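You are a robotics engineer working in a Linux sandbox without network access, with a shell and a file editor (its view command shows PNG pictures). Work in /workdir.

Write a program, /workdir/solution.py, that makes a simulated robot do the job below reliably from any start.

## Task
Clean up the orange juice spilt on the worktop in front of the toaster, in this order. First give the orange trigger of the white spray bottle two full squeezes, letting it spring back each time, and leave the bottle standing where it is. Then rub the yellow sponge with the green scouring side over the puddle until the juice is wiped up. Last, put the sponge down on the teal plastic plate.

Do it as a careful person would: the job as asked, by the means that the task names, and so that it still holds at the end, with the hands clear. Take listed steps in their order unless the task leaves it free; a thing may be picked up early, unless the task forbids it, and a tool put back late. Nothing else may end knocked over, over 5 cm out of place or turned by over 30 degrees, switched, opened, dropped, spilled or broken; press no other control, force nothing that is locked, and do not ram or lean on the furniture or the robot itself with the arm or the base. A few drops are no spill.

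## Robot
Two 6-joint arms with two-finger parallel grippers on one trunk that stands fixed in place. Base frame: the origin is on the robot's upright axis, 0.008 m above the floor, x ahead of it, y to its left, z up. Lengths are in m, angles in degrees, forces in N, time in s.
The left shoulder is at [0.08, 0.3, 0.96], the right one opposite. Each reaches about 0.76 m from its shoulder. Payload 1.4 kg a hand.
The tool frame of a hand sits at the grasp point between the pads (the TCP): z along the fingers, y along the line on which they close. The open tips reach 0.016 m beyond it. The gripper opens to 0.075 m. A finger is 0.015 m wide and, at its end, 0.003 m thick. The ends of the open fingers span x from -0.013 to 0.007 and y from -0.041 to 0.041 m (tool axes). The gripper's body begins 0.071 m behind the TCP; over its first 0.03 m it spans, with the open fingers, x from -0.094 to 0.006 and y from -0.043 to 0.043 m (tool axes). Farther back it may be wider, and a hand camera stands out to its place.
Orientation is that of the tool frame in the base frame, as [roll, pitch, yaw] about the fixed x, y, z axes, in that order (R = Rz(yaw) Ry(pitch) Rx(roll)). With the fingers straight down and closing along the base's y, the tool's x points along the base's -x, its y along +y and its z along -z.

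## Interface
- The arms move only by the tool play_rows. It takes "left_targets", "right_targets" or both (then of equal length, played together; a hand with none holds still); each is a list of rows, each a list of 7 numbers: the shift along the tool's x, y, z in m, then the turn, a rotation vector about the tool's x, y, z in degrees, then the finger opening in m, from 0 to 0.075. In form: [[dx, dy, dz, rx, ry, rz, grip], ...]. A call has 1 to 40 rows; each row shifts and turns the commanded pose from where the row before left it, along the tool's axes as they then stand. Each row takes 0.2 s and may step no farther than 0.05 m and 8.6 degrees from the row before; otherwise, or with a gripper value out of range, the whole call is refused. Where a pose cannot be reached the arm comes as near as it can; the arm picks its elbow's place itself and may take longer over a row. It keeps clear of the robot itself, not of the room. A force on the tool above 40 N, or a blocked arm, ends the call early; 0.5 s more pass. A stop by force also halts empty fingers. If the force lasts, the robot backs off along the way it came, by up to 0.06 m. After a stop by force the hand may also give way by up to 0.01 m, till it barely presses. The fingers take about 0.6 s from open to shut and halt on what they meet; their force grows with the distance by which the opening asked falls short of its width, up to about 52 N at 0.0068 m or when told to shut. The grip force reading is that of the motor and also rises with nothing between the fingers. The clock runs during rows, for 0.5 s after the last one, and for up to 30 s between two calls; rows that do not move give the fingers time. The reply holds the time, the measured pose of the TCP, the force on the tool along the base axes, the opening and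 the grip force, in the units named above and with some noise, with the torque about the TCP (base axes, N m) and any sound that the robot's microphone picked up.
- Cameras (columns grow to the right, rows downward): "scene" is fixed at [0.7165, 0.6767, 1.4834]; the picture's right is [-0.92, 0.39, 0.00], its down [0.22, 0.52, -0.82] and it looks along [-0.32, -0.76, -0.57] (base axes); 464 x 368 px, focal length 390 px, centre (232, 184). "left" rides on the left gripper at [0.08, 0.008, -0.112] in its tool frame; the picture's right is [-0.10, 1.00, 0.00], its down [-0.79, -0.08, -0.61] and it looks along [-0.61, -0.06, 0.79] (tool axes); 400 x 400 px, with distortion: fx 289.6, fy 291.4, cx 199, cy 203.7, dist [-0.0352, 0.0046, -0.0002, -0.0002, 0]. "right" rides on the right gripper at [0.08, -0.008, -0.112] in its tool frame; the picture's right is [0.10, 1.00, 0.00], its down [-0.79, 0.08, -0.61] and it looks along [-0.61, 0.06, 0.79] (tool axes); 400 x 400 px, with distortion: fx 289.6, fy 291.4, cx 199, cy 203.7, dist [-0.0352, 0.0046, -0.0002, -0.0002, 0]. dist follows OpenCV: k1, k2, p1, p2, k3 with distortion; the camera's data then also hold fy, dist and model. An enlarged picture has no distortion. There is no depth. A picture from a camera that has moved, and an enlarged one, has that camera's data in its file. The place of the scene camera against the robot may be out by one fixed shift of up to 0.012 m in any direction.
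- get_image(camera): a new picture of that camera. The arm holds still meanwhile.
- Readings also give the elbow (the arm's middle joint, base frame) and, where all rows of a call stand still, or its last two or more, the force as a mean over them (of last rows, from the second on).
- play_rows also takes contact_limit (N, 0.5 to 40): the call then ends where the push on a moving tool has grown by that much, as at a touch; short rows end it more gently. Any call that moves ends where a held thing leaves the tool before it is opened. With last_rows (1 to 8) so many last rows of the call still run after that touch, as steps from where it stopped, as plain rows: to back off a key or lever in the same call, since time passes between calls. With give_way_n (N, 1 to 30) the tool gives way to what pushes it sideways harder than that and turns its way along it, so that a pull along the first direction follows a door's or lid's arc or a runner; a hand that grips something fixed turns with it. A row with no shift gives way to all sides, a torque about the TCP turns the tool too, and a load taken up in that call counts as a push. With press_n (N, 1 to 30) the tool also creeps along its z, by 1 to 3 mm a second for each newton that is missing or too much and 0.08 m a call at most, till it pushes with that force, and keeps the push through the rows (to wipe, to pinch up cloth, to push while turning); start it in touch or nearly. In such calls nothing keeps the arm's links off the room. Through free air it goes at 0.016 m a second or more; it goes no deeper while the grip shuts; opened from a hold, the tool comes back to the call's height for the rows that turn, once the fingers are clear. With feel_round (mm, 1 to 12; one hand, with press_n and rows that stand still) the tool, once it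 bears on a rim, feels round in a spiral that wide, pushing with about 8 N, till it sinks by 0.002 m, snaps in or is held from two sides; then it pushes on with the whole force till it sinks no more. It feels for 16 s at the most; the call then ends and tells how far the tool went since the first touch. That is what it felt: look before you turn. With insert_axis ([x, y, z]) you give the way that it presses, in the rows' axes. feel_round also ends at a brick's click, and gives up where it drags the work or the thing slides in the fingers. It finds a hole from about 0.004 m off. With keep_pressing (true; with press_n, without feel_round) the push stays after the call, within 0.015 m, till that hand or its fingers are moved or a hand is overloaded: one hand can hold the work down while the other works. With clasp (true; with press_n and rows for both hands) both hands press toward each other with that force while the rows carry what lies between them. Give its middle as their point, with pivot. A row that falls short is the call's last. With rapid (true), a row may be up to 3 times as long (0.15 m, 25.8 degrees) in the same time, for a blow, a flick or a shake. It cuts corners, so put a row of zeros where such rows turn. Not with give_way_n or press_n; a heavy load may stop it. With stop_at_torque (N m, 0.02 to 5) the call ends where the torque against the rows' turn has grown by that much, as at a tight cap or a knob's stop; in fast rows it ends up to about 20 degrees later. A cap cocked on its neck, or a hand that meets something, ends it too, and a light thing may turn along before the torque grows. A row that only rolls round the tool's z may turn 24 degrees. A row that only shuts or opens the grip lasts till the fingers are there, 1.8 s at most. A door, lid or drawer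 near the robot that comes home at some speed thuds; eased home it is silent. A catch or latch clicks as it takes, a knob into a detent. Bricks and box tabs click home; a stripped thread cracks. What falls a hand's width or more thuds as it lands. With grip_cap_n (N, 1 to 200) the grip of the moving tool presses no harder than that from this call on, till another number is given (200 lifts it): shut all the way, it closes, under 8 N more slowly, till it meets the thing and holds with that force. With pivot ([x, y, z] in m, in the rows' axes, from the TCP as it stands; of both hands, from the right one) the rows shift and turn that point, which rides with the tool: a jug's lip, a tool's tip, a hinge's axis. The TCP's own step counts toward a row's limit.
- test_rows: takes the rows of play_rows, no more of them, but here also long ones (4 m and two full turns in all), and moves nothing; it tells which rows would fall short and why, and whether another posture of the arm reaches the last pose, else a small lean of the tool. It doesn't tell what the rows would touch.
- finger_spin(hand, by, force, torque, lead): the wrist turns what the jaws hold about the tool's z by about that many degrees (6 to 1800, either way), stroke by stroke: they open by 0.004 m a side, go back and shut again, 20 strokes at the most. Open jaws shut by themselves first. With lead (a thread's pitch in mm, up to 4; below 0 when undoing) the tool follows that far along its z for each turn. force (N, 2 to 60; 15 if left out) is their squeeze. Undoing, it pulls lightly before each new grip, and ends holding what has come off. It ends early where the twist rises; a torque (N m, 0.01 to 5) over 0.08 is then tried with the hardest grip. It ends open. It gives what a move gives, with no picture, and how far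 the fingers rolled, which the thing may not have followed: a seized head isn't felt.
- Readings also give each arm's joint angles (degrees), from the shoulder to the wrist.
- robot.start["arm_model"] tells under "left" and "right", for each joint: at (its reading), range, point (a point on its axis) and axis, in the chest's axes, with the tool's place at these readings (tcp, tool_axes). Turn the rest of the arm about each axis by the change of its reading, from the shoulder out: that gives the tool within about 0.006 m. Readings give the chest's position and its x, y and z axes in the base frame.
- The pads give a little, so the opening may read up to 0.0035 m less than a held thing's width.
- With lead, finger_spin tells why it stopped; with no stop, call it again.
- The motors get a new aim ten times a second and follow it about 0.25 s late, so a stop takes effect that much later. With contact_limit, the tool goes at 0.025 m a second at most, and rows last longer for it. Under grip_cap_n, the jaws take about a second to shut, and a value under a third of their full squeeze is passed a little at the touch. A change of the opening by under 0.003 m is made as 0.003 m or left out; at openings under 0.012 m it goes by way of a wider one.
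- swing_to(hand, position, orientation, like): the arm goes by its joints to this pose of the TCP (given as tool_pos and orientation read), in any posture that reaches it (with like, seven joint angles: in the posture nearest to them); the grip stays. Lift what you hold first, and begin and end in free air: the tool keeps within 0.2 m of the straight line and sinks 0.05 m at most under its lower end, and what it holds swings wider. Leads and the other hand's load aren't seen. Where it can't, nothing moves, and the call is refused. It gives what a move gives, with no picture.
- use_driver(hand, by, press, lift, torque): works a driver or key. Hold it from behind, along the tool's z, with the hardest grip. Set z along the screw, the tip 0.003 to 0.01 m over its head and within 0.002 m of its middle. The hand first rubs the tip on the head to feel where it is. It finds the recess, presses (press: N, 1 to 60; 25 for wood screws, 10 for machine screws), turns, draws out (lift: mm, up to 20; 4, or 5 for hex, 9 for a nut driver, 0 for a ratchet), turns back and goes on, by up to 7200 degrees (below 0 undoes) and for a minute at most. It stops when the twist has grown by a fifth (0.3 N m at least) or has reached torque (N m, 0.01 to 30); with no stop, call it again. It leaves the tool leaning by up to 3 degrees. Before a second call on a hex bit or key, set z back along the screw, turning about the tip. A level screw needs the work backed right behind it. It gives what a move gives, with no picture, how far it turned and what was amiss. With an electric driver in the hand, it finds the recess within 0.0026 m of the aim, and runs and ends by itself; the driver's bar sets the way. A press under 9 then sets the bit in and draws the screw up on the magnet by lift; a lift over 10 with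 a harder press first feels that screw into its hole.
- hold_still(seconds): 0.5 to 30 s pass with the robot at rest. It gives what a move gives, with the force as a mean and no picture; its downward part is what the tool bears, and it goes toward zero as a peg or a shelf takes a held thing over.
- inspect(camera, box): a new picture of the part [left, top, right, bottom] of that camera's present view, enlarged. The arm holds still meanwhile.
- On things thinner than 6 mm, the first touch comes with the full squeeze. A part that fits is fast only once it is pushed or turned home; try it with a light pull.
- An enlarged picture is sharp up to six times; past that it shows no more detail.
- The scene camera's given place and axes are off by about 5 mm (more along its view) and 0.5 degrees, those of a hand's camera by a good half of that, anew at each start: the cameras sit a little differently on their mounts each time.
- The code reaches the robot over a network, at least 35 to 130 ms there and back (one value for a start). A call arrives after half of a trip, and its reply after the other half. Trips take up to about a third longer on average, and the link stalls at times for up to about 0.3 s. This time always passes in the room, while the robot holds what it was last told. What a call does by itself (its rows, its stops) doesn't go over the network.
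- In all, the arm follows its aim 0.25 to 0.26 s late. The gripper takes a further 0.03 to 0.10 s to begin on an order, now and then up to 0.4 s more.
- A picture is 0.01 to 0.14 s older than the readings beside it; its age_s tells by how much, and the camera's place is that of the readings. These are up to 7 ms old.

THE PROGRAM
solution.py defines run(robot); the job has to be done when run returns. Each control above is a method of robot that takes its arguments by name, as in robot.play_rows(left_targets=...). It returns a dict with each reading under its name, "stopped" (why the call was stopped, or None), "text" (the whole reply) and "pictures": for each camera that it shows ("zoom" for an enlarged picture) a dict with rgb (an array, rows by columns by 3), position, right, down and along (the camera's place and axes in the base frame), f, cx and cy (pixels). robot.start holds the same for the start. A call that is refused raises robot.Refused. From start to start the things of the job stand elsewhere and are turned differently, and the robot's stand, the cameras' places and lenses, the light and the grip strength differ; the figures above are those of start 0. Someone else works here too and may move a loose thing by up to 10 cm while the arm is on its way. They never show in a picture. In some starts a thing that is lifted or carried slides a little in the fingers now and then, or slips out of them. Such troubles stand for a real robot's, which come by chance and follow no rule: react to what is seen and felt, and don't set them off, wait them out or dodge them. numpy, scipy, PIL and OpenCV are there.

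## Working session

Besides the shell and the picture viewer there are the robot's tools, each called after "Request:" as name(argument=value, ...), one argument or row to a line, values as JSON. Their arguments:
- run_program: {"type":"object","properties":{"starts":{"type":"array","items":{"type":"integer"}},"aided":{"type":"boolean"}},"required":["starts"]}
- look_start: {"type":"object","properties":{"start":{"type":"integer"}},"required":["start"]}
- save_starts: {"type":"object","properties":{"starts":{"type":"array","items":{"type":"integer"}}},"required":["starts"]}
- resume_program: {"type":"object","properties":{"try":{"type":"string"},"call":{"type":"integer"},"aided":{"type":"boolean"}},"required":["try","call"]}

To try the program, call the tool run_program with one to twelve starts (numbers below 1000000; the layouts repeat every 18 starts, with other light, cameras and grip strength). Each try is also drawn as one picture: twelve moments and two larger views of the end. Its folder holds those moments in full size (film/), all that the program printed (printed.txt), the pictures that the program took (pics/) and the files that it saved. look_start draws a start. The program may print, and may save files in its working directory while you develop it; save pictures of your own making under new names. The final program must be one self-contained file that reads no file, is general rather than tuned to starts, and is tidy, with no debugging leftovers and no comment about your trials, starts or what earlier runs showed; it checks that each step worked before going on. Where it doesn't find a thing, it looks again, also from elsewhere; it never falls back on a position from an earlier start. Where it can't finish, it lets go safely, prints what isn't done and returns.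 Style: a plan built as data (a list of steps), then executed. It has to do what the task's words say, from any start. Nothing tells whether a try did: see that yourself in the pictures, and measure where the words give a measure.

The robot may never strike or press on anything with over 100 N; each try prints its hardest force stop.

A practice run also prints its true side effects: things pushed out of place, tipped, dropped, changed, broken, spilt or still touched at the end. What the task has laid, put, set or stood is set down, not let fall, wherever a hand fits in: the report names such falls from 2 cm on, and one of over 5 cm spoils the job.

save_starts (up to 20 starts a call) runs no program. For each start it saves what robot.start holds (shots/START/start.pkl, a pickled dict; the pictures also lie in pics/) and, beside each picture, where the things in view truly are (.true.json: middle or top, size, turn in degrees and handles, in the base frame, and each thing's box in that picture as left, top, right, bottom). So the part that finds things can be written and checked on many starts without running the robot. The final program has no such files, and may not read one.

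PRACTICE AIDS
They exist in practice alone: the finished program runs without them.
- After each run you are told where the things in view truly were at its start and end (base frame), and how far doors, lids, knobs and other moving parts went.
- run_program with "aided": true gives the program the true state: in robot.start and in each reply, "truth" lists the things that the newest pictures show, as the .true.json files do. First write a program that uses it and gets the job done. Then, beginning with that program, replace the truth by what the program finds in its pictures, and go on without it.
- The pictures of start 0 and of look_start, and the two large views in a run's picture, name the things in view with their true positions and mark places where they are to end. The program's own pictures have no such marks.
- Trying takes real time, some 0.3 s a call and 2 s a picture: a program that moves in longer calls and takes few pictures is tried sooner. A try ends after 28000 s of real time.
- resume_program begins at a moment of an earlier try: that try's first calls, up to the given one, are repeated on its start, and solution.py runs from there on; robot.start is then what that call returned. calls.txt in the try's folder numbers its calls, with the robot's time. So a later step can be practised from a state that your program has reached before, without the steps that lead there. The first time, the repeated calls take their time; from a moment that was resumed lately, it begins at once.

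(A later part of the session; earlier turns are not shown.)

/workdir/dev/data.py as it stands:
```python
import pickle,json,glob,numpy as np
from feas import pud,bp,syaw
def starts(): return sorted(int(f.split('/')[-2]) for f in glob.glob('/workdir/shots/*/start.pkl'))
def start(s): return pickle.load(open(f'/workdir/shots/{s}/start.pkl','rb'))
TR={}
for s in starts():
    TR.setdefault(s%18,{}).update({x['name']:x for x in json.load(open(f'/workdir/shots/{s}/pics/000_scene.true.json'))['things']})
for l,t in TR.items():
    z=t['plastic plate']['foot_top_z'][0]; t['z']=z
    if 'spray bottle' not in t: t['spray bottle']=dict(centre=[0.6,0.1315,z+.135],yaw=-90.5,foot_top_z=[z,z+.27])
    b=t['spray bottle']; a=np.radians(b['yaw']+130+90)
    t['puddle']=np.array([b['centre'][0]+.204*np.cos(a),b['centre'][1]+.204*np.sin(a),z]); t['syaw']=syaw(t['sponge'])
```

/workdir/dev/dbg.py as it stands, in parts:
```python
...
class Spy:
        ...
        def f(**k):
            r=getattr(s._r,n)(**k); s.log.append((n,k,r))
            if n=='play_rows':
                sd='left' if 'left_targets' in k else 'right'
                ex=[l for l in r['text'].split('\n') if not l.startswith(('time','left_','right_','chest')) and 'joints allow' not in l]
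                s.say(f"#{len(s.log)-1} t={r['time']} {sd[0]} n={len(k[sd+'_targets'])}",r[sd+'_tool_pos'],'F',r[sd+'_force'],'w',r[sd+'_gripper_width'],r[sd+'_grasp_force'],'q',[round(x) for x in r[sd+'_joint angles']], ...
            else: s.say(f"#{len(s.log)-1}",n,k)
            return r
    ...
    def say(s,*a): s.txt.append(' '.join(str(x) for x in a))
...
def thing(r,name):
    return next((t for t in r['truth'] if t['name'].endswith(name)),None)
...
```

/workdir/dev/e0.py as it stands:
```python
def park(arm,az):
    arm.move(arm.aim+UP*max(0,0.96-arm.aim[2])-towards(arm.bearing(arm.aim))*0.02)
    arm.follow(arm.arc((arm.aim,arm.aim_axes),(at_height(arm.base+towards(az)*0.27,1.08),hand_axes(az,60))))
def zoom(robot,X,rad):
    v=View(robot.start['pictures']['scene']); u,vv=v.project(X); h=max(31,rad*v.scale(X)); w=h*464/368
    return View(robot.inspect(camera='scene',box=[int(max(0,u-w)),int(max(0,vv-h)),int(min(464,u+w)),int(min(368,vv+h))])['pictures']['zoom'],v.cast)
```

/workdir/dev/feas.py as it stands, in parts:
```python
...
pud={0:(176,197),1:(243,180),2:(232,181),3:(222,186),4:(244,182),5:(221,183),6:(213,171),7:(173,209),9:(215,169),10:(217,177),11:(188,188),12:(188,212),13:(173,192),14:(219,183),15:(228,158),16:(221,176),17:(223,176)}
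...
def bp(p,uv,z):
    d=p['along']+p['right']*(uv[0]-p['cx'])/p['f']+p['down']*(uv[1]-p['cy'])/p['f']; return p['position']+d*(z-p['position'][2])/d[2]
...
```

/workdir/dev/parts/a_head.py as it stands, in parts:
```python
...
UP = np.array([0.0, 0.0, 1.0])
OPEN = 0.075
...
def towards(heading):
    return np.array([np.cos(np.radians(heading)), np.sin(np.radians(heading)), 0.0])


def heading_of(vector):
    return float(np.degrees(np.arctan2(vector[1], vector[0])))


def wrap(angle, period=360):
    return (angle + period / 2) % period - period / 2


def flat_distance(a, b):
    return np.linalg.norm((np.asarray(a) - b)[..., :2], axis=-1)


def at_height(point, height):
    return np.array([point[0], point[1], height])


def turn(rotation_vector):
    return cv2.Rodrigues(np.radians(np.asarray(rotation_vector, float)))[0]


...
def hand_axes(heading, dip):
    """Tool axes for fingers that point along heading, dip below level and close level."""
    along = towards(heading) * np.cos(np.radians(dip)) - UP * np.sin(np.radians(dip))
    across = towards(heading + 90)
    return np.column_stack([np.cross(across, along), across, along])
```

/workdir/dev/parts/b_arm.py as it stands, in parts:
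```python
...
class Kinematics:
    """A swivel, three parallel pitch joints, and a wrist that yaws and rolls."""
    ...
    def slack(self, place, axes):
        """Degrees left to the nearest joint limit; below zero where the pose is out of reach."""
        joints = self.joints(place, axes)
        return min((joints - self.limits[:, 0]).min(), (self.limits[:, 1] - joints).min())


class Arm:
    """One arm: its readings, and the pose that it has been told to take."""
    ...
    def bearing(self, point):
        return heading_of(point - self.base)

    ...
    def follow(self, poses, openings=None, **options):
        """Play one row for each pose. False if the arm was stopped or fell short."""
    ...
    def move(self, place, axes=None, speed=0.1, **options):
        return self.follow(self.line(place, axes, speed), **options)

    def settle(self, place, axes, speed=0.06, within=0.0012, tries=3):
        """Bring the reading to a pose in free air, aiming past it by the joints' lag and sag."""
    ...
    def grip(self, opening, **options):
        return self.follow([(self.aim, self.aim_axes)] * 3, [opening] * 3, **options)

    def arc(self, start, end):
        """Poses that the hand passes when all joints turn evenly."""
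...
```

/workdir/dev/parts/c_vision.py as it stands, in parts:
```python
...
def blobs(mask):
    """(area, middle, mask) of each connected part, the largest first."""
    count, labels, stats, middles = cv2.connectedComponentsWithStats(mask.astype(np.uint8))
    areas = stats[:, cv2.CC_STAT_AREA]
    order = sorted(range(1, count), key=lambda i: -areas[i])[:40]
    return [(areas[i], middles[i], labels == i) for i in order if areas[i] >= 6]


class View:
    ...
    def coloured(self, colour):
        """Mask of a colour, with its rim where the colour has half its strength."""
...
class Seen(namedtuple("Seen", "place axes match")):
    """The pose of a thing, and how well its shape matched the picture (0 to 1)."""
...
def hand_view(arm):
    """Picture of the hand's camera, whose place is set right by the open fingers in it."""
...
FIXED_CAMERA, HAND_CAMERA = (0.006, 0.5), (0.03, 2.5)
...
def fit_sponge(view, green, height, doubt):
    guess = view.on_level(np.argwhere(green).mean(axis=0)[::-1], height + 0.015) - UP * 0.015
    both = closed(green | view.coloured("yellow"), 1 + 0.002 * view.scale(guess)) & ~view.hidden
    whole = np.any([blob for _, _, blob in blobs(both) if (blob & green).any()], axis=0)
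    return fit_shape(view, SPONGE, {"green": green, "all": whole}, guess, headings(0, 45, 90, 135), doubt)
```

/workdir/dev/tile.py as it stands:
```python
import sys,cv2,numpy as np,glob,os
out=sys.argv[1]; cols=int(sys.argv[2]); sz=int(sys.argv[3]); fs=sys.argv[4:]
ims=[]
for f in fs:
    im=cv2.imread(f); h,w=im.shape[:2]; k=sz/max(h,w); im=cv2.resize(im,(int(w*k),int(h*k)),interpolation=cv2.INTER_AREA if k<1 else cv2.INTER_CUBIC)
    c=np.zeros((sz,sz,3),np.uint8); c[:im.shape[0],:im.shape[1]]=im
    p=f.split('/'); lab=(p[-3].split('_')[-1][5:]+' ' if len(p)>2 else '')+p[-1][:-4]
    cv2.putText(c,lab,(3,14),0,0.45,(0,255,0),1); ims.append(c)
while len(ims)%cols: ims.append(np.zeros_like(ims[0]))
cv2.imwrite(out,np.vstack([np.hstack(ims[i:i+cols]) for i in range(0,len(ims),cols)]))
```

View /workdir/start0/pics/000_scene.png

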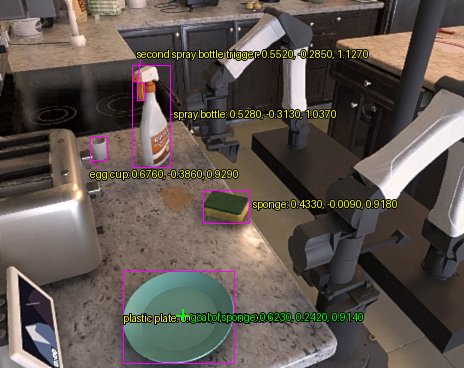

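```bash
cd /workdir/dev; python3 tile.py t.png 5 400 $(for s in 0 1 2 3 4 5 6 7 26 9 10 11 12 13 14 15 16 17 44 62; do echo /workdir/shots/$s/pics/000_scene.png; done); python3 -c "
from data import *
for l in sorted(TR):
    t=TR[l]
    print(l,round(t['z'],3),'bottle',np.round(t['spray bottle']['centre'][:2],3),round(t['spray bottle']['yaw']+180),'pud',t['puddle'][:2].round(3),'sponge',np.round(t['sponge']['centre'][:2],3),round(t['syaw']),'plate',np.round(t['plastic plate']['centre'][:2],3))
print(TR[0].keys())
for k,v in TR[0].items(): print(k,v)
"; cat feas.py
```

```text
0 0.902 bottle [ 0.528 -0.313] 50 pud [ 0.528 -0.109] sponge [ 0.433 -0.009] -44 plate [0.623 0.242]
1 0.92 bottle [ 0.526 -0.313] 48 pud [ 0.533 -0.109] sponge [ 0.563 -0.001] 5 plate [0.652 0.252]
2 0.902 bottle [ 0.528 -0.289] 53 pud [ 0.517 -0.085] sponge [0.585 0.05 ] 28 plate [0.556 0.251]
3 0.901 bottle [ 0.552 -0.187] 55 pud [0.534 0.016] sponge [0.554 0.184] 62 plate [0.545 0.363]
4 0.916 bottle [ 0.507 -0.292] 50 pud [ 0.507 -0.088] sponge [0.469 0.018] 29 plate [0.557 0.298]
5 0.906 bottle [ 0.524 -0.293] 45 pud [ 0.542 -0.09 ] sponge [0.64 0.03] 52 plate [0.608 0.226]
6 0.908 bottle [ 0.536 -0.308] 49 pud [ 0.54  -0.104] sponge [0.549 0.017] 22 plate [0.525 0.276]
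7 0.92 bottle [ 0.61  -0.233] 55 pud [ 0.592 -0.03 ] sponge [0.521 0.062] -3 plate [0.563 0.252]
8 0.906 bottle [0.6   0.132] 90 pud [0.47  0.289] sponge [0.451 0.448] 46 plate [0.295 0.566]
9 0.906 bottle [ 0.589 -0.285] 49 pud [ 0.593 -0.081] sponge [0.679 0.055] 65 plate [0.542 0.284]
10 0.902 bottle [ 0.563 -0.322] 50 pud [ 0.563 -0.118] sponge [0.58  0.032] -43 plate [0.568 0.284]
11 0.918 bottle [ 0.471 -0.293] 48 pud [ 0.478 -0.089] sponge [0.441 0.036] -2 plate [0.533 0.208]
12 0.918 bottle [ 0.648 -0.157] 55 pud [0.63  0.046] sponge [0.509 0.099] -75 plate [0.678 0.245]
13 0.903 bottle [ 0.542 -0.277] 54 pud [ 0.528 -0.073] sponge [0.436 0.044] 44 plate [0.485 0.272]
14 0.919 bottle [ 0.568 -0.177] 57 pud [0.543 0.025] sponge [0.525 0.141] -29 plate [0.59  0.364]
15 0.915 bottle [ 0.52  -0.256] 54 pud [ 0.506 -0.052] sponge [0.515 0.118] 46 plate [0.493 0.341]
16 0.904 bottle [ 0.476 -0.333] 49 pud [ 0.48  -0.129] sponge [0.534 0.016] -50 plate [0.538 0.238]
17 0.914 bottle [ 0.513 -0.2  ] 45 pud [0.531 0.003] sponge [0.548 0.129] -48 plate [0.534 0.355]
dict_keys(['second spray bottle trigger', 'sponge', 'plastic plate', 'spray bottle', 'egg cup', 'pot cupboard right door', 'z', 'puddle', 'syaw'])
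second spray bottle trigger {'name': 'second spray bottle trigger', 'centre': [0.552, -0.285, 1.127], 'handles': [[0.556, -0.28, 1.122]], 'moves': 'turns', 'axis': [-0.76, 0.65, 0.0], 'pivot': [0.549, -0.288, 1.15], 'now': -0.0, 'shut_open': [0.0, 20.0], 'box': [224, 77, 231, 93]}
sponge {'name': 'sponge', 'centre': [0.433, -0.009, 0.918], 'corners': [[0.486, -0.018, 0.919], [0.421, 0.044, 0.905], [0.38, 0.001, 0.919], [0.445, -0.061, 0.931]], 'top_z': 0.934, 'box': [219, 195, 258, 224]}
plastic plate {'name': 'plastic plate', 'centre': [0.623, 0.242, 0.913], 'size': [0.19, 0.181, 0.022], 'yaw': 7.0, 'tilt': 0, 'foot_top_z': [0.902, 0.924], 'box': [82, 235, 167, 298]}
spray bottle {'name': 'spray bottle', 'centre': [0.528, -0.313, 1.037], 'size': [0.111, 0.058, 0.27], 'yaw': -130.0, 'tilt': 0, 'foot_top_z': [0.902, 1.172], 'box': [220, 64, 256, 154]}
egg cup {'name': 'egg cup', 'centre': [0.676, -0.386, 0.929], 'size': [0.044, 0.044, 0.055], 'yaw': -90.0, 'tilt': 0, 'foot_top_z': [0.902, 0.957], 'box': [193, 110, 207, 130]}
pot cupboard right door {'name': 'pot cupboard right door', 'centre': [0.427, -0.291, 0.474], 'handles': [[0.397, -0.112, 0.796]], 'moves': 'turns', 'axis': [0.0, 0.0, 1.0], 'pivot': [0.42, -0.494, -0.008], 'now': 0.0, 'shut_open': [0.0, 105.0], 'box': [246, 165, 284, 368]}
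z 0.902
puddle [ 0.528 -0.109  0.902]
syaw -43.646808046220315
from kin import *
import cv2
ST=[0,1,2,3,4,5,6,7,9,10,11,12,13,14,15,16,17]
pud={0:(176,197),1:(243,180),2:(232,181),3:(222,186),4:(244,182),5:(221,183),6:(213,171),7:(173,209),9:(215,169),10:(217,177),11:(188,188),12:(188,212),13:(173,192),14:(219,183),15:(228,158),16:(221,176),17:(223,176)}
def syaw(sp):
    c=np.array(sp['corners'])[:,:2]; e=[c[1]-c[0],c[2]-c[1]]; e=max(e,key=np.linalg.norm); return (np.degrees(np.arctan2(e[1],e[0]))+90)%180-90
def bp(p,uv,z):
    d=p['along']+p['right']*(uv[0]-p['cx'])/p['f']+p['down']*(uv[1]-p['cy'])/p['f']; return p['position']+d*(z-p['position'][2])/d[2]
if __name__=='__main__':
  K=load(0)
  def maxdip(k,p,h):
    for dip in range(90,5,-5):
        if all(k.margin([p[0],p[1],p[2]+dz],frame(h,dip))>3 for dz in(-0.01,0.04)): return dip
    return 0
  for s in ST:
    t={x['name']:x for x in json.load(open(f'../shots/{s}/pics/000_scene.true.json'))['things']}
    d=pickle.load(open(f'../shots/{s}/start.pkl','rb'))
    sp=t['sponge']; y=syaw(sp); c=sp['centre']; z=t['spray bottle']['foot_top_z'][0]
    P=bp(d['pictures']['scene'],pud[s],z); pl=np.array(t['plastic plate']['centre'])
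    b=t['spray bottle']; Rk=Rot.from_euler('z',b['yaw']+130,degrees=True).inv()
    f=lambda q:Rk.apply(np.array(q)-b['centre'])[:2].round(3)
    o=''
    for k in K:
        best=lambda p:max(maxdip(K[k],p+[0,0,0.018],h) for h in range(-90,91,10))
        o+=f" | {k[0]} sp {max(maxdip(K[k],c,y+a) for a in(-180,0,180))} pud {best(P)} pl {best(pl)}"
    print(s,c[:2],round(y),'pud',P[:2].round(3),o,' kitchen: pud',f(P),'sp',f(c),'pl',f(pl))
```

View /workdir/dev/t.png

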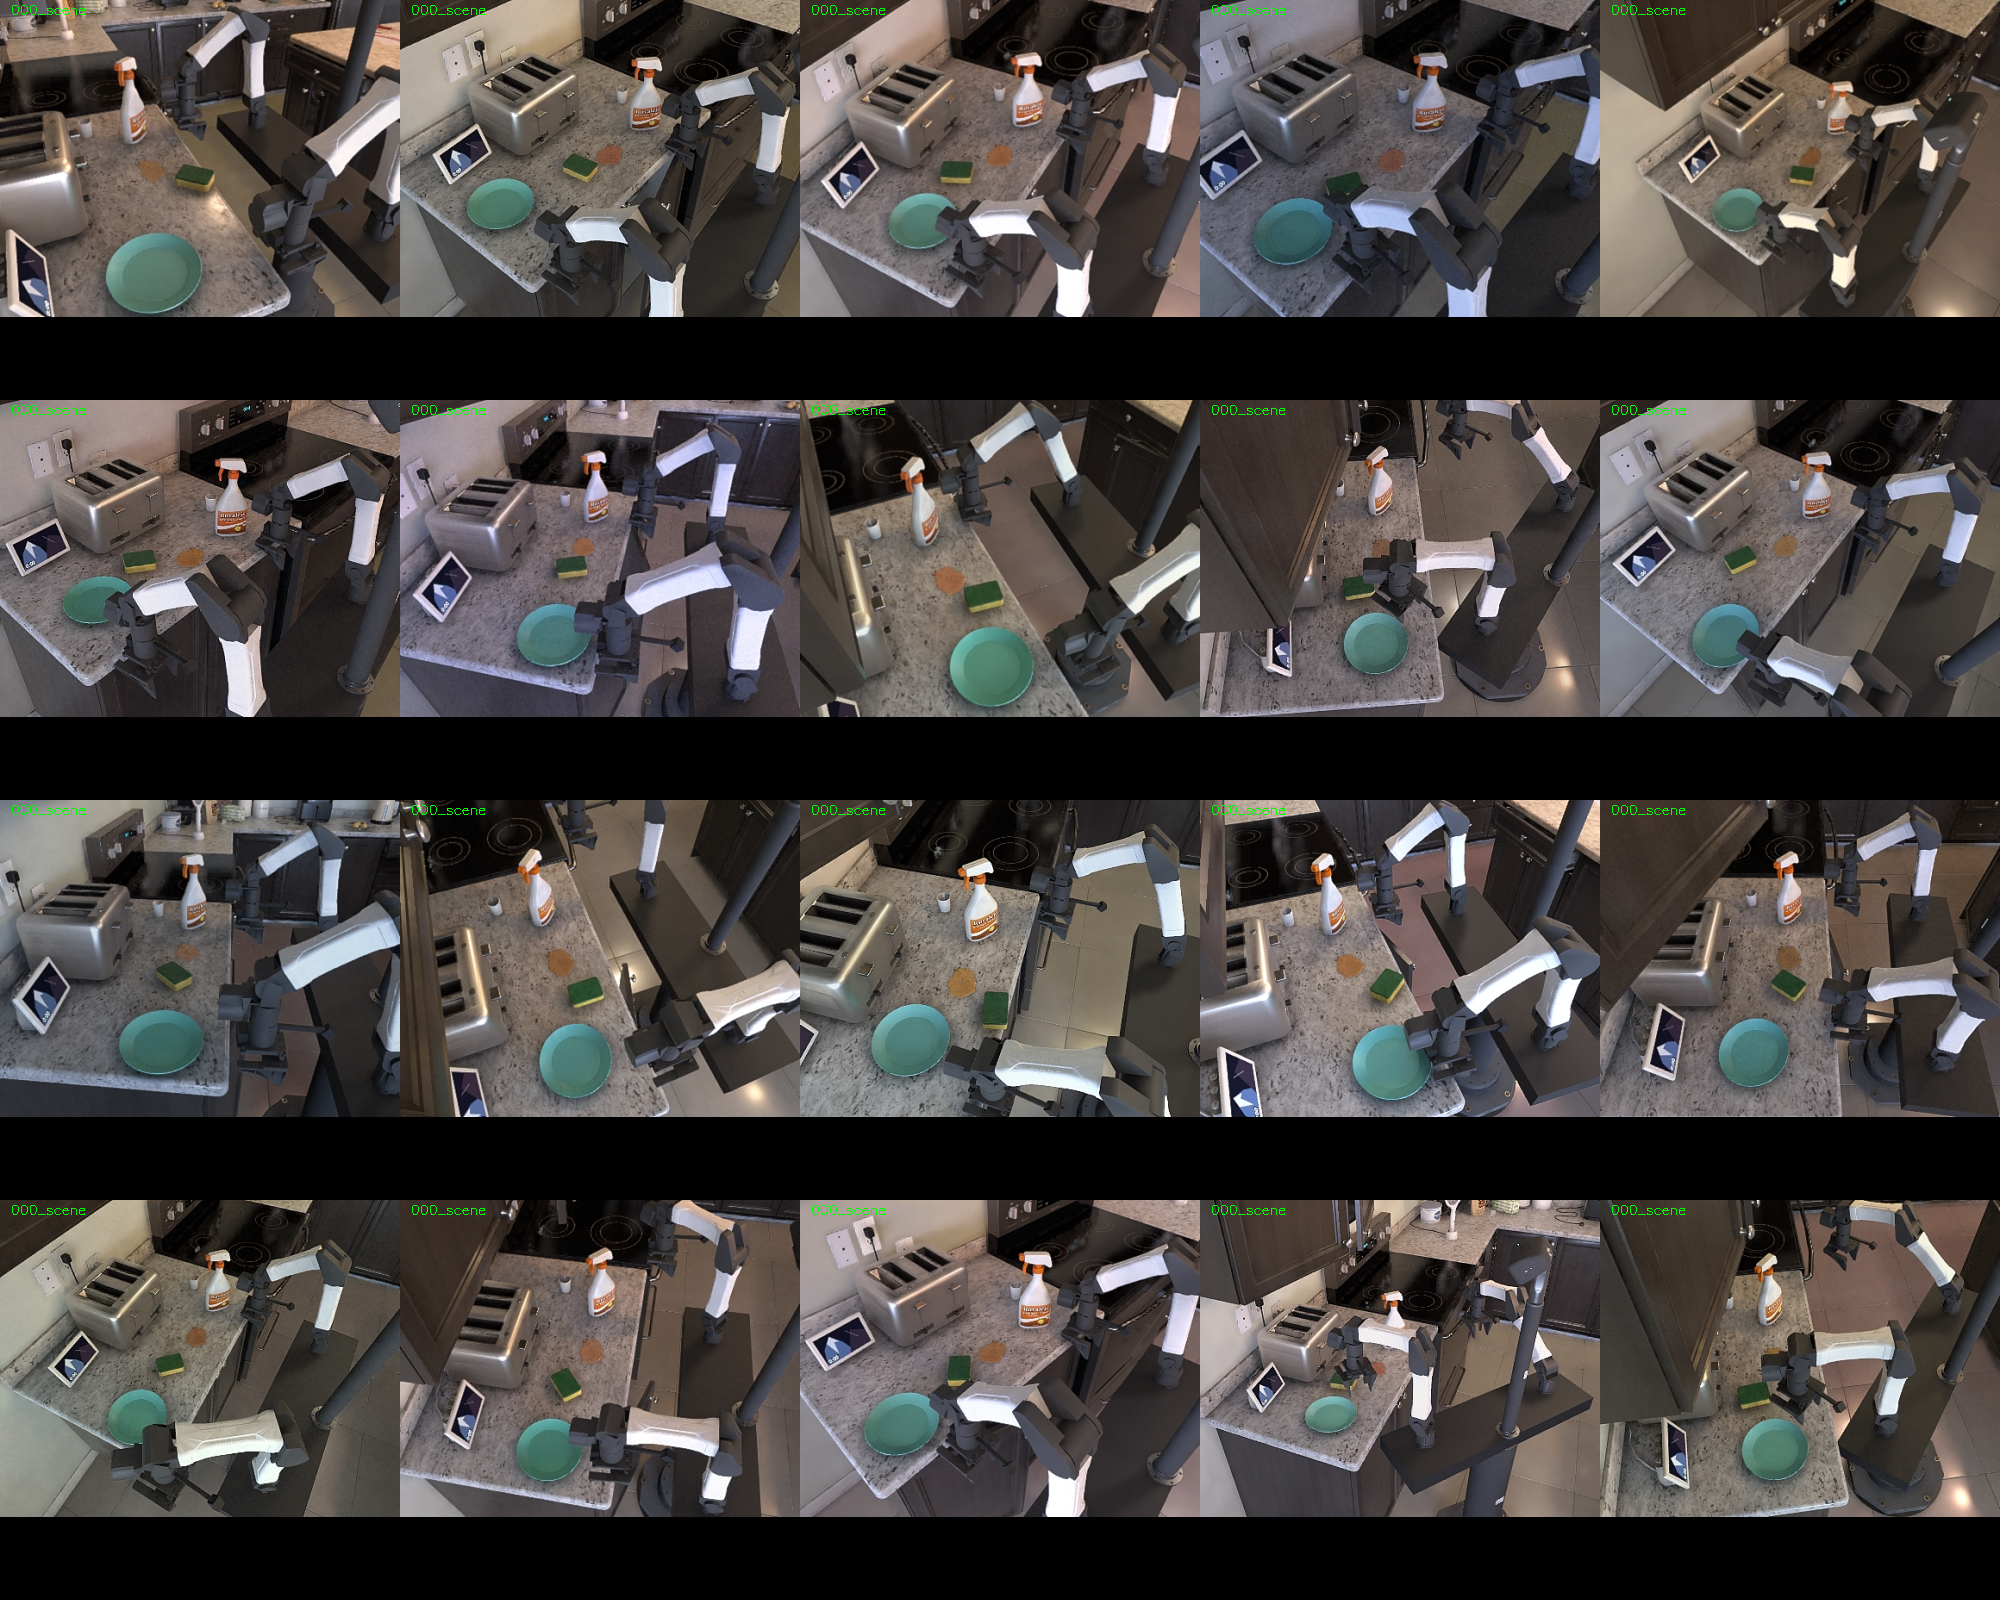

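```bash
cd /workdir/dev; cat > e7.py <<'EOF'
def run(robot):
    s=robot.start; L,R=Arm(robot,'left'),Arm(robot,'right')
    say(L.kinematics.limits.T, L.base)
    c0=np.array(thing(s,'sponge')['centre'])
    park(L,0)
    sp=Seen(c0,turn(UP*52),1); dip=36; h=L.bearing(c0)
    def truth():
        t=thing(robot.log[-1][2],'sponge')
        if not t: return None
        c=np.array(t['corners'])[:,:2]; e=max([c[1]-c[0],c[2]-c[1]],key=np.linalg.norm); return t['centre'],round(wrap(heading_of(e),180)),t['top_z']
    def look(tag):
        v=hand_view(L); g=blobs(v.coloured('green'))[0][2]; f=fit_sponge(v,g,c0[2],HAND_CAMERA)
        say('>',tag,f.place,round(wrap(f.heading,180),1),round(f.match,2),truth())
        return f
    A=hand_axes(h,dip); TIP=np.array([.0056,0,.0155])
    def top(d=0): return sp.place+UP*.0155-A@TIP+towards(h)*d
    L.follow(L.arc((L.aim,L.aim_axes),(top()+UP*.05-towards(h)*.08,hand_axes(h,45)))); sp=look('far')
    L.settle(top()+UP*.015-towards(h)*.02,A); sp=look('near')
    # along the length
    L.grip(.04); L.settle(top()+UP*.01,A); L.move(L.aim-UP*.028,speed=.04)
    ax=towards(wrap(sp.heading,180))
    L.move(L.aim-ax*.04,speed=.03); zoom(robot,c0,.1); say('after along',truth())
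    L.move(L.aim+UP*.04); L.grip(OPEN); sp=look('near')
    # far edge
    h=wrap(sp.heading,180)-90+8; A=hand_axes(h,33); say('slack',L.kinematics.slack(top(.02),A))
    L.grip(.05); L.settle(top(.02)+UP*.01,A); L.move(L.aim-UP*.028,speed=.04); zoom(robot,c0,.1); say('pressed',truth())
    p=L.aim+A@TIP
    B=hand_axes(h,45); L.move(p-towards(h)*.08-B@TIP,B,speed=.03); zoom(robot,c0,.12); say('after pull',truth())
    B=hand_axes(h-25,45); L.move(p-towards(h)*.08-B@TIP,B,speed=.002); zoom(robot,c0,.12); say('after twist',truth())
    L.move(L.aim+UP*.06); L.grip(OPEN); L.move(L.aim-towards(h)*.03,hand_axes(h,55)); look('after')
EOF
cat parts/a_head.py parts/b_arm.py parts/c_vision.py e0.py e7.py dbg.py > ../solution.py
```

```text
(no output)
```

Request:
run_program(
  starts=[5],
  aided=true,
)

```text
start 5: the program ran to its end; ended at 38 s after 32 calls; force stops 0; side effects: sponge was laid on the spill, not wiped over it; picture: runs/012_start5/film.png
truly, at the start (base frame, m): second spray bottle trigger middle [0.55, -0.267, 1.132], turned to -0.0 degrees (shut 0.0, open 20.0); sponge middle [0.64, 0.03, 0.923]; plastic plate middle [0.608, 0.226, 0.917], turned 167.0 degrees; spray bottle middle [0.524, -0.293, 1.041], turned -135.0 degrees; egg cup middle [0.666, -0.378, 0.934], turned -95.0 degrees; pot cupboard right door middle [0.426, -0.262, 0.479], turned to 0.0 degrees (shut 0.0, open 105.0)
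truly, at the end (base frame, m): second spray bottle trigger middle [0.55, -0.267, 1.132], turned to -0.0 degrees (shut 0.0, open 20.0); sponge middle [0.564, 0.045, 0.923]; plastic plate middle [0.608, 0.226, 0.917], turned 167.0 degrees; left browning slider middle [0.743, 0.002, 0.95], slid to 0.027 (shut 0.0, open 0.054); spray bottle middle [0.524, -0.293, 1.041], turned -135.0 degrees; right browning slider middle [0.731, -0.131, 0.95], slid to 0.027 (shut 0.0, open 0.054); left toaster lever middle [0.841, -0.007, 1.038], slid to -0.0 (shut 0.0, open 0.068); right toaster lever middle [0.829, -0.14, 1.038], slid to -0.0 (shut 0.0, open 0.068); toaster middle [0.866, -0.076, 1.002], turned -95.0 degrees; egg cup middle [0.666, -0.378, 0.934], turned -95.0 degrees; smart display middle [0.898, 0.204, 0.967], turned -91.0 degrees; pot cupboard right door middle [0.426, -0.262, 0.479], turned to 0.0 degrees (shut 0.0, open 105.0)
truly, parts that move: second spray bottle trigger turns from 0 (shut) to 20 (open) degrees: -0 at the start, -0 to -0 on the way, -0 at the end; pot cupboard right door turns from 0 (shut) to 105 (open) degrees: 0 at the start, 0 to 0 on the way, 0 at the end; left browning slider slides from 0 (shut) to 54 (open) mm: 27 at the start, 27 to 27 on the way, 27 at the end; left toaster lever slides from 0 (shut) to 68 (open) mm: -0 at the start, -0 to -0 on the way, -0 at the end; right toaster lever slides from 0 (shut) to 68 (open) mm: -0 at the start, -0 to -0 on the way, -0 at the end; right browning slider slides from 0 (shut) to 54 (open) mm: 27 at the start, 27 to 27 on the way, 27 at the end
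```

```bash
cd /workdir; R=$(ls -d runs/* | tail -1); cut -c1-220 $R/trace.txt; python3 dev/tile.py dev/t.png 4 400 $R/pics/*.png
```

```text
[[-148.      -88.     -360.       19.7552  -88.        2.     -118.    ]
 [ 173.      118.      360.      175.       88.      178.      118.    ]] [0.0599 0.2999 0.9191]
#1 t=1.4 l n=4 [0.2843, 0.3021, 0.9544] F [0.7, 0.6, -2.9] w 0.075 0.0 q [0, 0, 0, 111, 70, 90, 0]   
#2 t=3.8 l n=8 [0.3299, 0.3018, 1.0747] F [-0.8, -0.3, -3.8] w 0.075 0.0 q [0, -14, 0, 97, 68, 90, 0]   
#3 t=6.9 l n=12 [0.5573, 0.0706, 1.0065] F [4.4, -0.8, 2.3] w 0.075 0.2 q [25, 31, 0, 67, 36, 90, 0]   
#4 get_image {'camera': 'left'}
> far [0.6351 0.0289 0.9351] 50.4 0.96 ([0.64, 0.03, 0.923], 52, 0.938)
#5 t=9.3 l n=6 [0.6094, 0.0407, 0.9775] F [3.9, -2.9, 1.5] w 0.075 0.1 q [25, 39, 0, 67, 20, 91, 0]   
#6 t=10.1 l n=1 [0.6075, 0.0425, 0.9754] F [1.8, -1.1, -0.2] w 0.075 0.1 q [25, 39, 0, 67, 21, 90, 0]   
#7 t=11.0 l n=1 [0.6107, 0.04, 0.982] F [8.9, -5.1, 1.7] w 0.075 0.0 q [25, 39, 0, 66, 20, 90, 0]   
#8 get_image {'camera': 'left'}
> near [0.6379 0.0292 0.9274] 55.4 0.81 ([0.64, 0.03, 0.923], 52, 0.938)
#9 t=13.1 l n=3 [0.6117, 0.0401, 0.9824] F [4.7, -2.5, 1.6] w 0.04 0.1 q [25, 39, 0, 66, 20, 90, 0]   
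#10 t=14.3 l n=3 [0.6275, 0.0338, 0.9654] F [-10.6, 3.9, -2.3] w 0.04 0.1 q [25, 45, 0, 59, 22, 90, 0]   
#11 t=15.1 l n=1 [0.6315, 0.0332, 0.97] F [-2.4, 0.4, 1.7] w 0.04 0.1 q [25, 46, 0, 58, 22, 90, 0]   
#12 t=15.9 l n=1 [0.6297, 0.0329, 0.9641] F [0.5, 0.0, 2.1] w 0.04 0.0 q [25, 46, 0, 59, 22, 90, 0]   
#13 t=17.3 l n=4 [0.6377, 0.0297, 0.9551] F [5.4, -2.7, 6.1] w 0.04 0.0 q [25, 46, 0, 64, 14, 90, 0]   
#14 t=19.4 l n=7 [0.6268, 0.0134, 0.9568] F [9.2, -1.8, 4.7] w 0.04 0.1 q [28, 44, 0, 66, 12, 96, 2]   
#15 inspect {'camera': 'scene', 'box': [119, 149, 214, 225]}
after along ([0.642, 0.017, 0.922], 54, 0.939)
#16 t=20.7 l n=3 [0.6054, 0.0059, 0.9664] F [-5.3, 3.0, -2.9] w 0.04 0.1 q [29, 44, 0, 61, 22, 94, 2]   
#17 t=22.1 l n=3 [0.6046, 0.0053, 0.9674] F [-4.3, 2.6, -0.6] w 0.075 0.2 q [29, 44, 0, 61, 23, 94, 3]   
#18 get_image {'camera': 'left'}
> near [0.6225 0.0061 0.9288] 60.0 0.92 ([0.626, 0.009, 0.923], 55, 0.938)
slack 38.71190306034353
#19 t=24.2 l n=3 [0.6046, 0.0039, 0.9678] F [-1.5, 1.3, -0.7] w 0.0499 0.0 q [29, 44, 0, 61, 23, 94, 3]   
#20 t=25.4 l n=3 [0.6319, 0.0026, 0.9635] F [-11.3, 5.6, -2.5] w 0.0499 0.1 q [29, 48, 0, 57, 19, 95, 4]   
#21 t=26.2 l n=1 [0.6322, 0.0007, 0.9682] F [4.9, -2.0, 1.1] w 0.0499 0.1 q [29, 48, 0, 56, 19, 96, 4]   
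#22 t=27.0 l n=1 [0.6322, 0.0038, 0.9629] F [8.0, -5.0, 1.5] w 0.0499 0.1 q [29, 48, 0, 57, 19, 96, 4]   
#23 t=28.4 l n=4 [0.64, 0.0003, 0.9574] F [7.1, -2.7, 4.1] w 0.0499 0.4 q [29, 48, 0, 61, 11, 96, 4]   
#24 inspect {'camera': 'scene', 'box': [119, 149, 214, 225]}
pressed ([0.633, 0.009, 0.927], 52, 0.953)
#25 t=31.8 l n=13 [0.5774, 0.0282, 0.9583] F [6.5, -3.1, 2.0] w 0.0499 0.0 q [29, 36, 0, 74, 20, 95, 5]   
#26 inspect {'camera': 'scene', 'box': [109, 142, 224, 233]}
after pull ([0.575, 0.039, 0.922], 50, 0.939)
#27 t=34.1 l n=8 [0.5696, 0.034, 0.9582] F [-2.5, 0.5, 1.6] w 0.0499 0.0 q [24, 37, 0, 71, 25, 74, -16]   
#28 inspect {'camera': 'scene', 'box': [109, 142, 224, 233]}
after twist ([0.565, 0.044, 0.922], 28, 0.938)
#29 t=35.5 l n=3 [0.5622, 0.0387, 1.0014] F [-9.4, 2.9, -3.6] w 0.0499 0.2 q [24, 38, 0, 57, 42, 74, -17]   
#30 t=36.9 l n=3 [0.562, 0.0388, 1.0014] F [-8.5, 2.4, -3.3] w 0.075 0.1 q [24, 38, 0, 57, 42, 74, -17]   
#31 t=38.3 l n=4 [0.5357, 0.0515, 1.0056] F [-0.2, 0.0, 0.8] w 0.075 0.1 q [28, 39, 0, 50, 55, 93, 5]   
#32 get_image {'camera': 'left'}
> after [0.5608 0.0433 0.9343] 25.3 0.9 ([0.564, 0.045, 0.923], 28, 0.938)
```

View /workdir/dev/t.png

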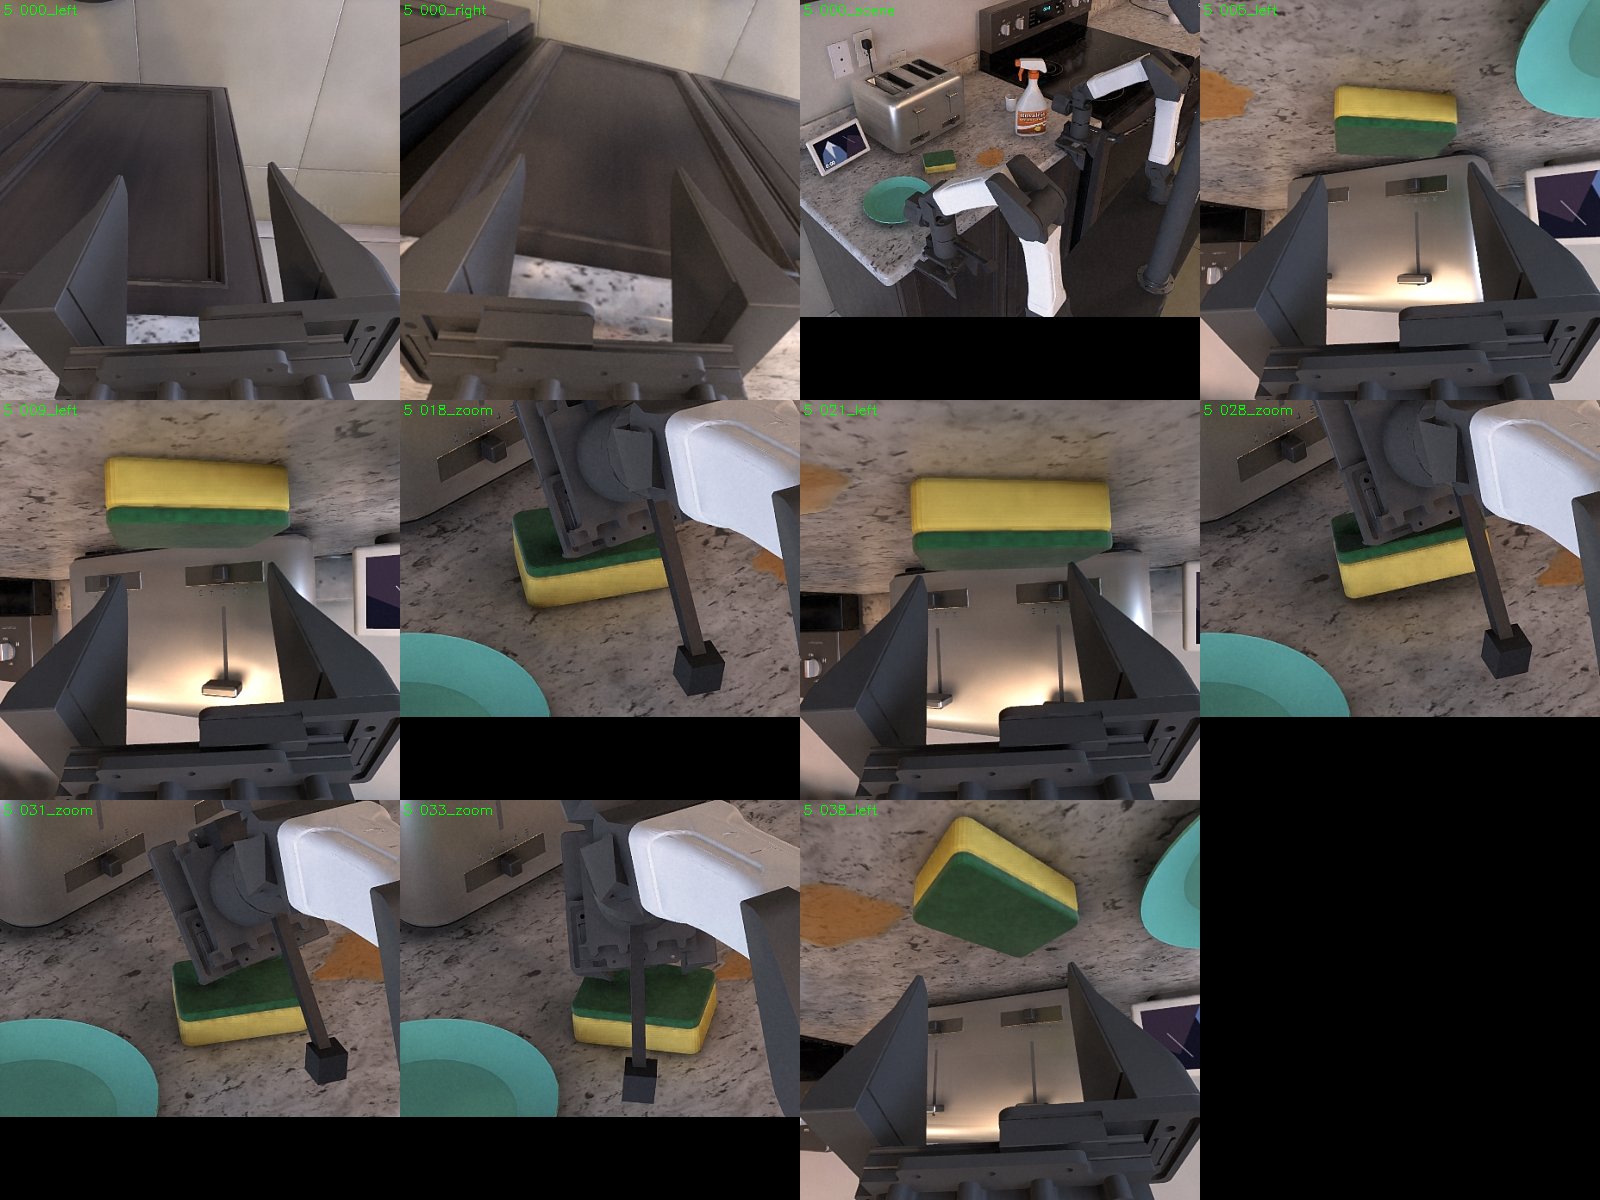

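```bash
cd /workdir/dev; cat parts/a_head.py parts/b_arm.py parts/c_vision.py > lib.py; cat > q.py <<'EOF'
from lib import *
from data import *
import time
s=start(0); K=Kinematics(s['arm_model']['left'],s); b=K.points[0]
for d in (0,15,30,45,60):
  print('delta',d)
  for z in (.905,.925,.945,.975):
    o=[]
    for r in np.arange(.46,.73,.02):
        p=at_height(b+towards(-30)*r,z)
        o.append(max([0]+[dip for dip in range(10,80) if K.slack(p,hand_axes(-30+d,dip))>2]))
    print(z,o)
print(np.arange(.46,.73,.02).round(2))
t=time.time()
for i in range(1000): K.slack(p,hand_axes(0,40))
print(time.time()-t)
for l in sorted(TR):
    t=TR[l]; P=t['puddle']
    if l in pud: P=bp(start(l)['pictures']['scene'],pud[l],t['z'])
    print(l,round(t['z'],3),'r pud',flat_distance(P,b).round(3),'r plate',flat_distance(t['plastic plate']['centre'],b).round(3),'r sp',flat_distance(t['sponge']['centre'],b).round(3),'delta',round(wrap(t['syaw']-heading_of(t['sponge']['centre']-b),180)))
EOF
python3 q.py
```

```text
delta 0
0.905 [79, 79, 79, 74, 70, 65, 61, 56, 52, 47, 43, 38, 32, 27]
0.925 [79, 79, 77, 72, 68, 64, 59, 55, 50, 46, 41, 36, 31, 25]
0.945 [79, 79, 75, 70, 66, 62, 57, 53, 49, 44, 40, 35, 30, 24]
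0.975 [79, 75, 71, 67, 63, 58, 54, 50, 46, 41, 37, 32, 27, 22]
delta 15
0.905 [79, 79, 79, 74, 69, 65, 60, 56, 51, 46, 41, 36, 31, 25]
0.925 [79, 79, 77, 72, 68, 63, 58, 54, 49, 45, 40, 35, 29, 23]
0.945 [79, 79, 75, 70, 65, 61, 57, 52, 48, 43, 38, 33, 28, 22]
0.975 [78, 75, 71, 66, 62, 58, 53, 49, 45, 40, 36, 31, 25, 19]
delta 30
0.905 [79, 79, 79, 73, 68, 63, 58, 53, 48, 43, 37, 31, 25, 17]
0.925 [79, 79, 77, 71, 66, 61, 56, 51, 46, 41, 35, 30, 24, 16]
0.945 [79, 79, 74, 69, 64, 59, 54, 49, 44, 39, 34, 28, 22, 15]
0.975 [78, 74, 70, 65, 60, 55, 51, 46, 41, 36, 31, 25, 19, 12]
delta 45
0.905 [79, 79, 79, 72, 66, 59, 53, 47, 41, 34, 27, 20, 12, 0]
0.925 [79, 79, 76, 69, 63, 57, 51, 45, 39, 32, 26, 19, 11, 0]
0.945 [79, 78, 73, 67, 60, 54, 48, 42, 36, 30, 24, 17, 0, 0]
0.975 [77, 72, 68, 62, 56, 50, 44, 38, 33, 27, 21, 15, 0, 0]
delta 60
0.905 [79, 79, 78, 69, 60, 50, 41, 32, 23, 16, 0, 0, 0, 0]
0.925 [79, 79, 74, 65, 56, 47, 38, 29, 21, 14, 0, 0, 0, 0]
0.945 [79, 76, 69, 61, 52, 43, 34, 27, 19, 13, 0, 0, 0, 0]
0.975 [74, 68, 62, 54, 45, 37, 29, 22, 16, 11, 0, 0, 0, 0]
[0.46 0.48 0.5  0.52 0.54 0.56 0.58 0.6  0.62 0.64 0.66 0.68 0.7  0.72]
0.09419035911560059
0 0.902 r pud 0.626 r plate 0.566 r sp 0.484 delta -4
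1 0.92 r pud 0.61 r plate 0.594 r sp 0.586 delta 36
2 0.902 r pud 0.601 r plate 0.498 r sp 0.582 delta 53
3 0.901 r pud 0.573 r plate 0.489 r sp 0.507 delta 75
4 0.916 r pud 0.586 r plate 0.497 r sp 0.497 delta 63
5 0.906 r pud 0.63 r plate 0.553 r sp 0.64 delta 77
6 0.908 r pud 0.632 r plate 0.466 r sp 0.565 delta 52
7 0.92 r pud 0.607 r plate 0.505 r sp 0.519 delta 24
8 0.906 r pud 0.41 r plate 0.355 r sp 0.418 delta 26
9 0.906 r pud 0.657 r plate 0.482 r sp 0.666 delta 86
10 0.902 r pud 0.652 r plate 0.508 r sp 0.585 delta -16
11 0.918 r pud 0.568 r plate 0.482 r sp 0.464 delta 33
12 0.918 r pud 0.618 r plate 0.62 r sp 0.492 delta -50
13 0.903 r pud 0.599 r plate 0.426 r sp 0.455 delta 78
14 0.919 r pud 0.544 r plate 0.534 r sp 0.491 delta -11
15 0.915 r pud 0.568 r plate 0.435 r sp 0.49 delta 68
16 0.904 r pud 0.595 r plate 0.482 r sp 0.553 delta -20
17 0.914 r pud 0.575 r plate 0.477 r sp 0.517 delta -29
```

```bash
cd /workdir; python3 dev/tile.py dev/t.png 4 400 $(ls runs/010_start14/pics/*.png | tail -12)
```

```text
(no output)
```

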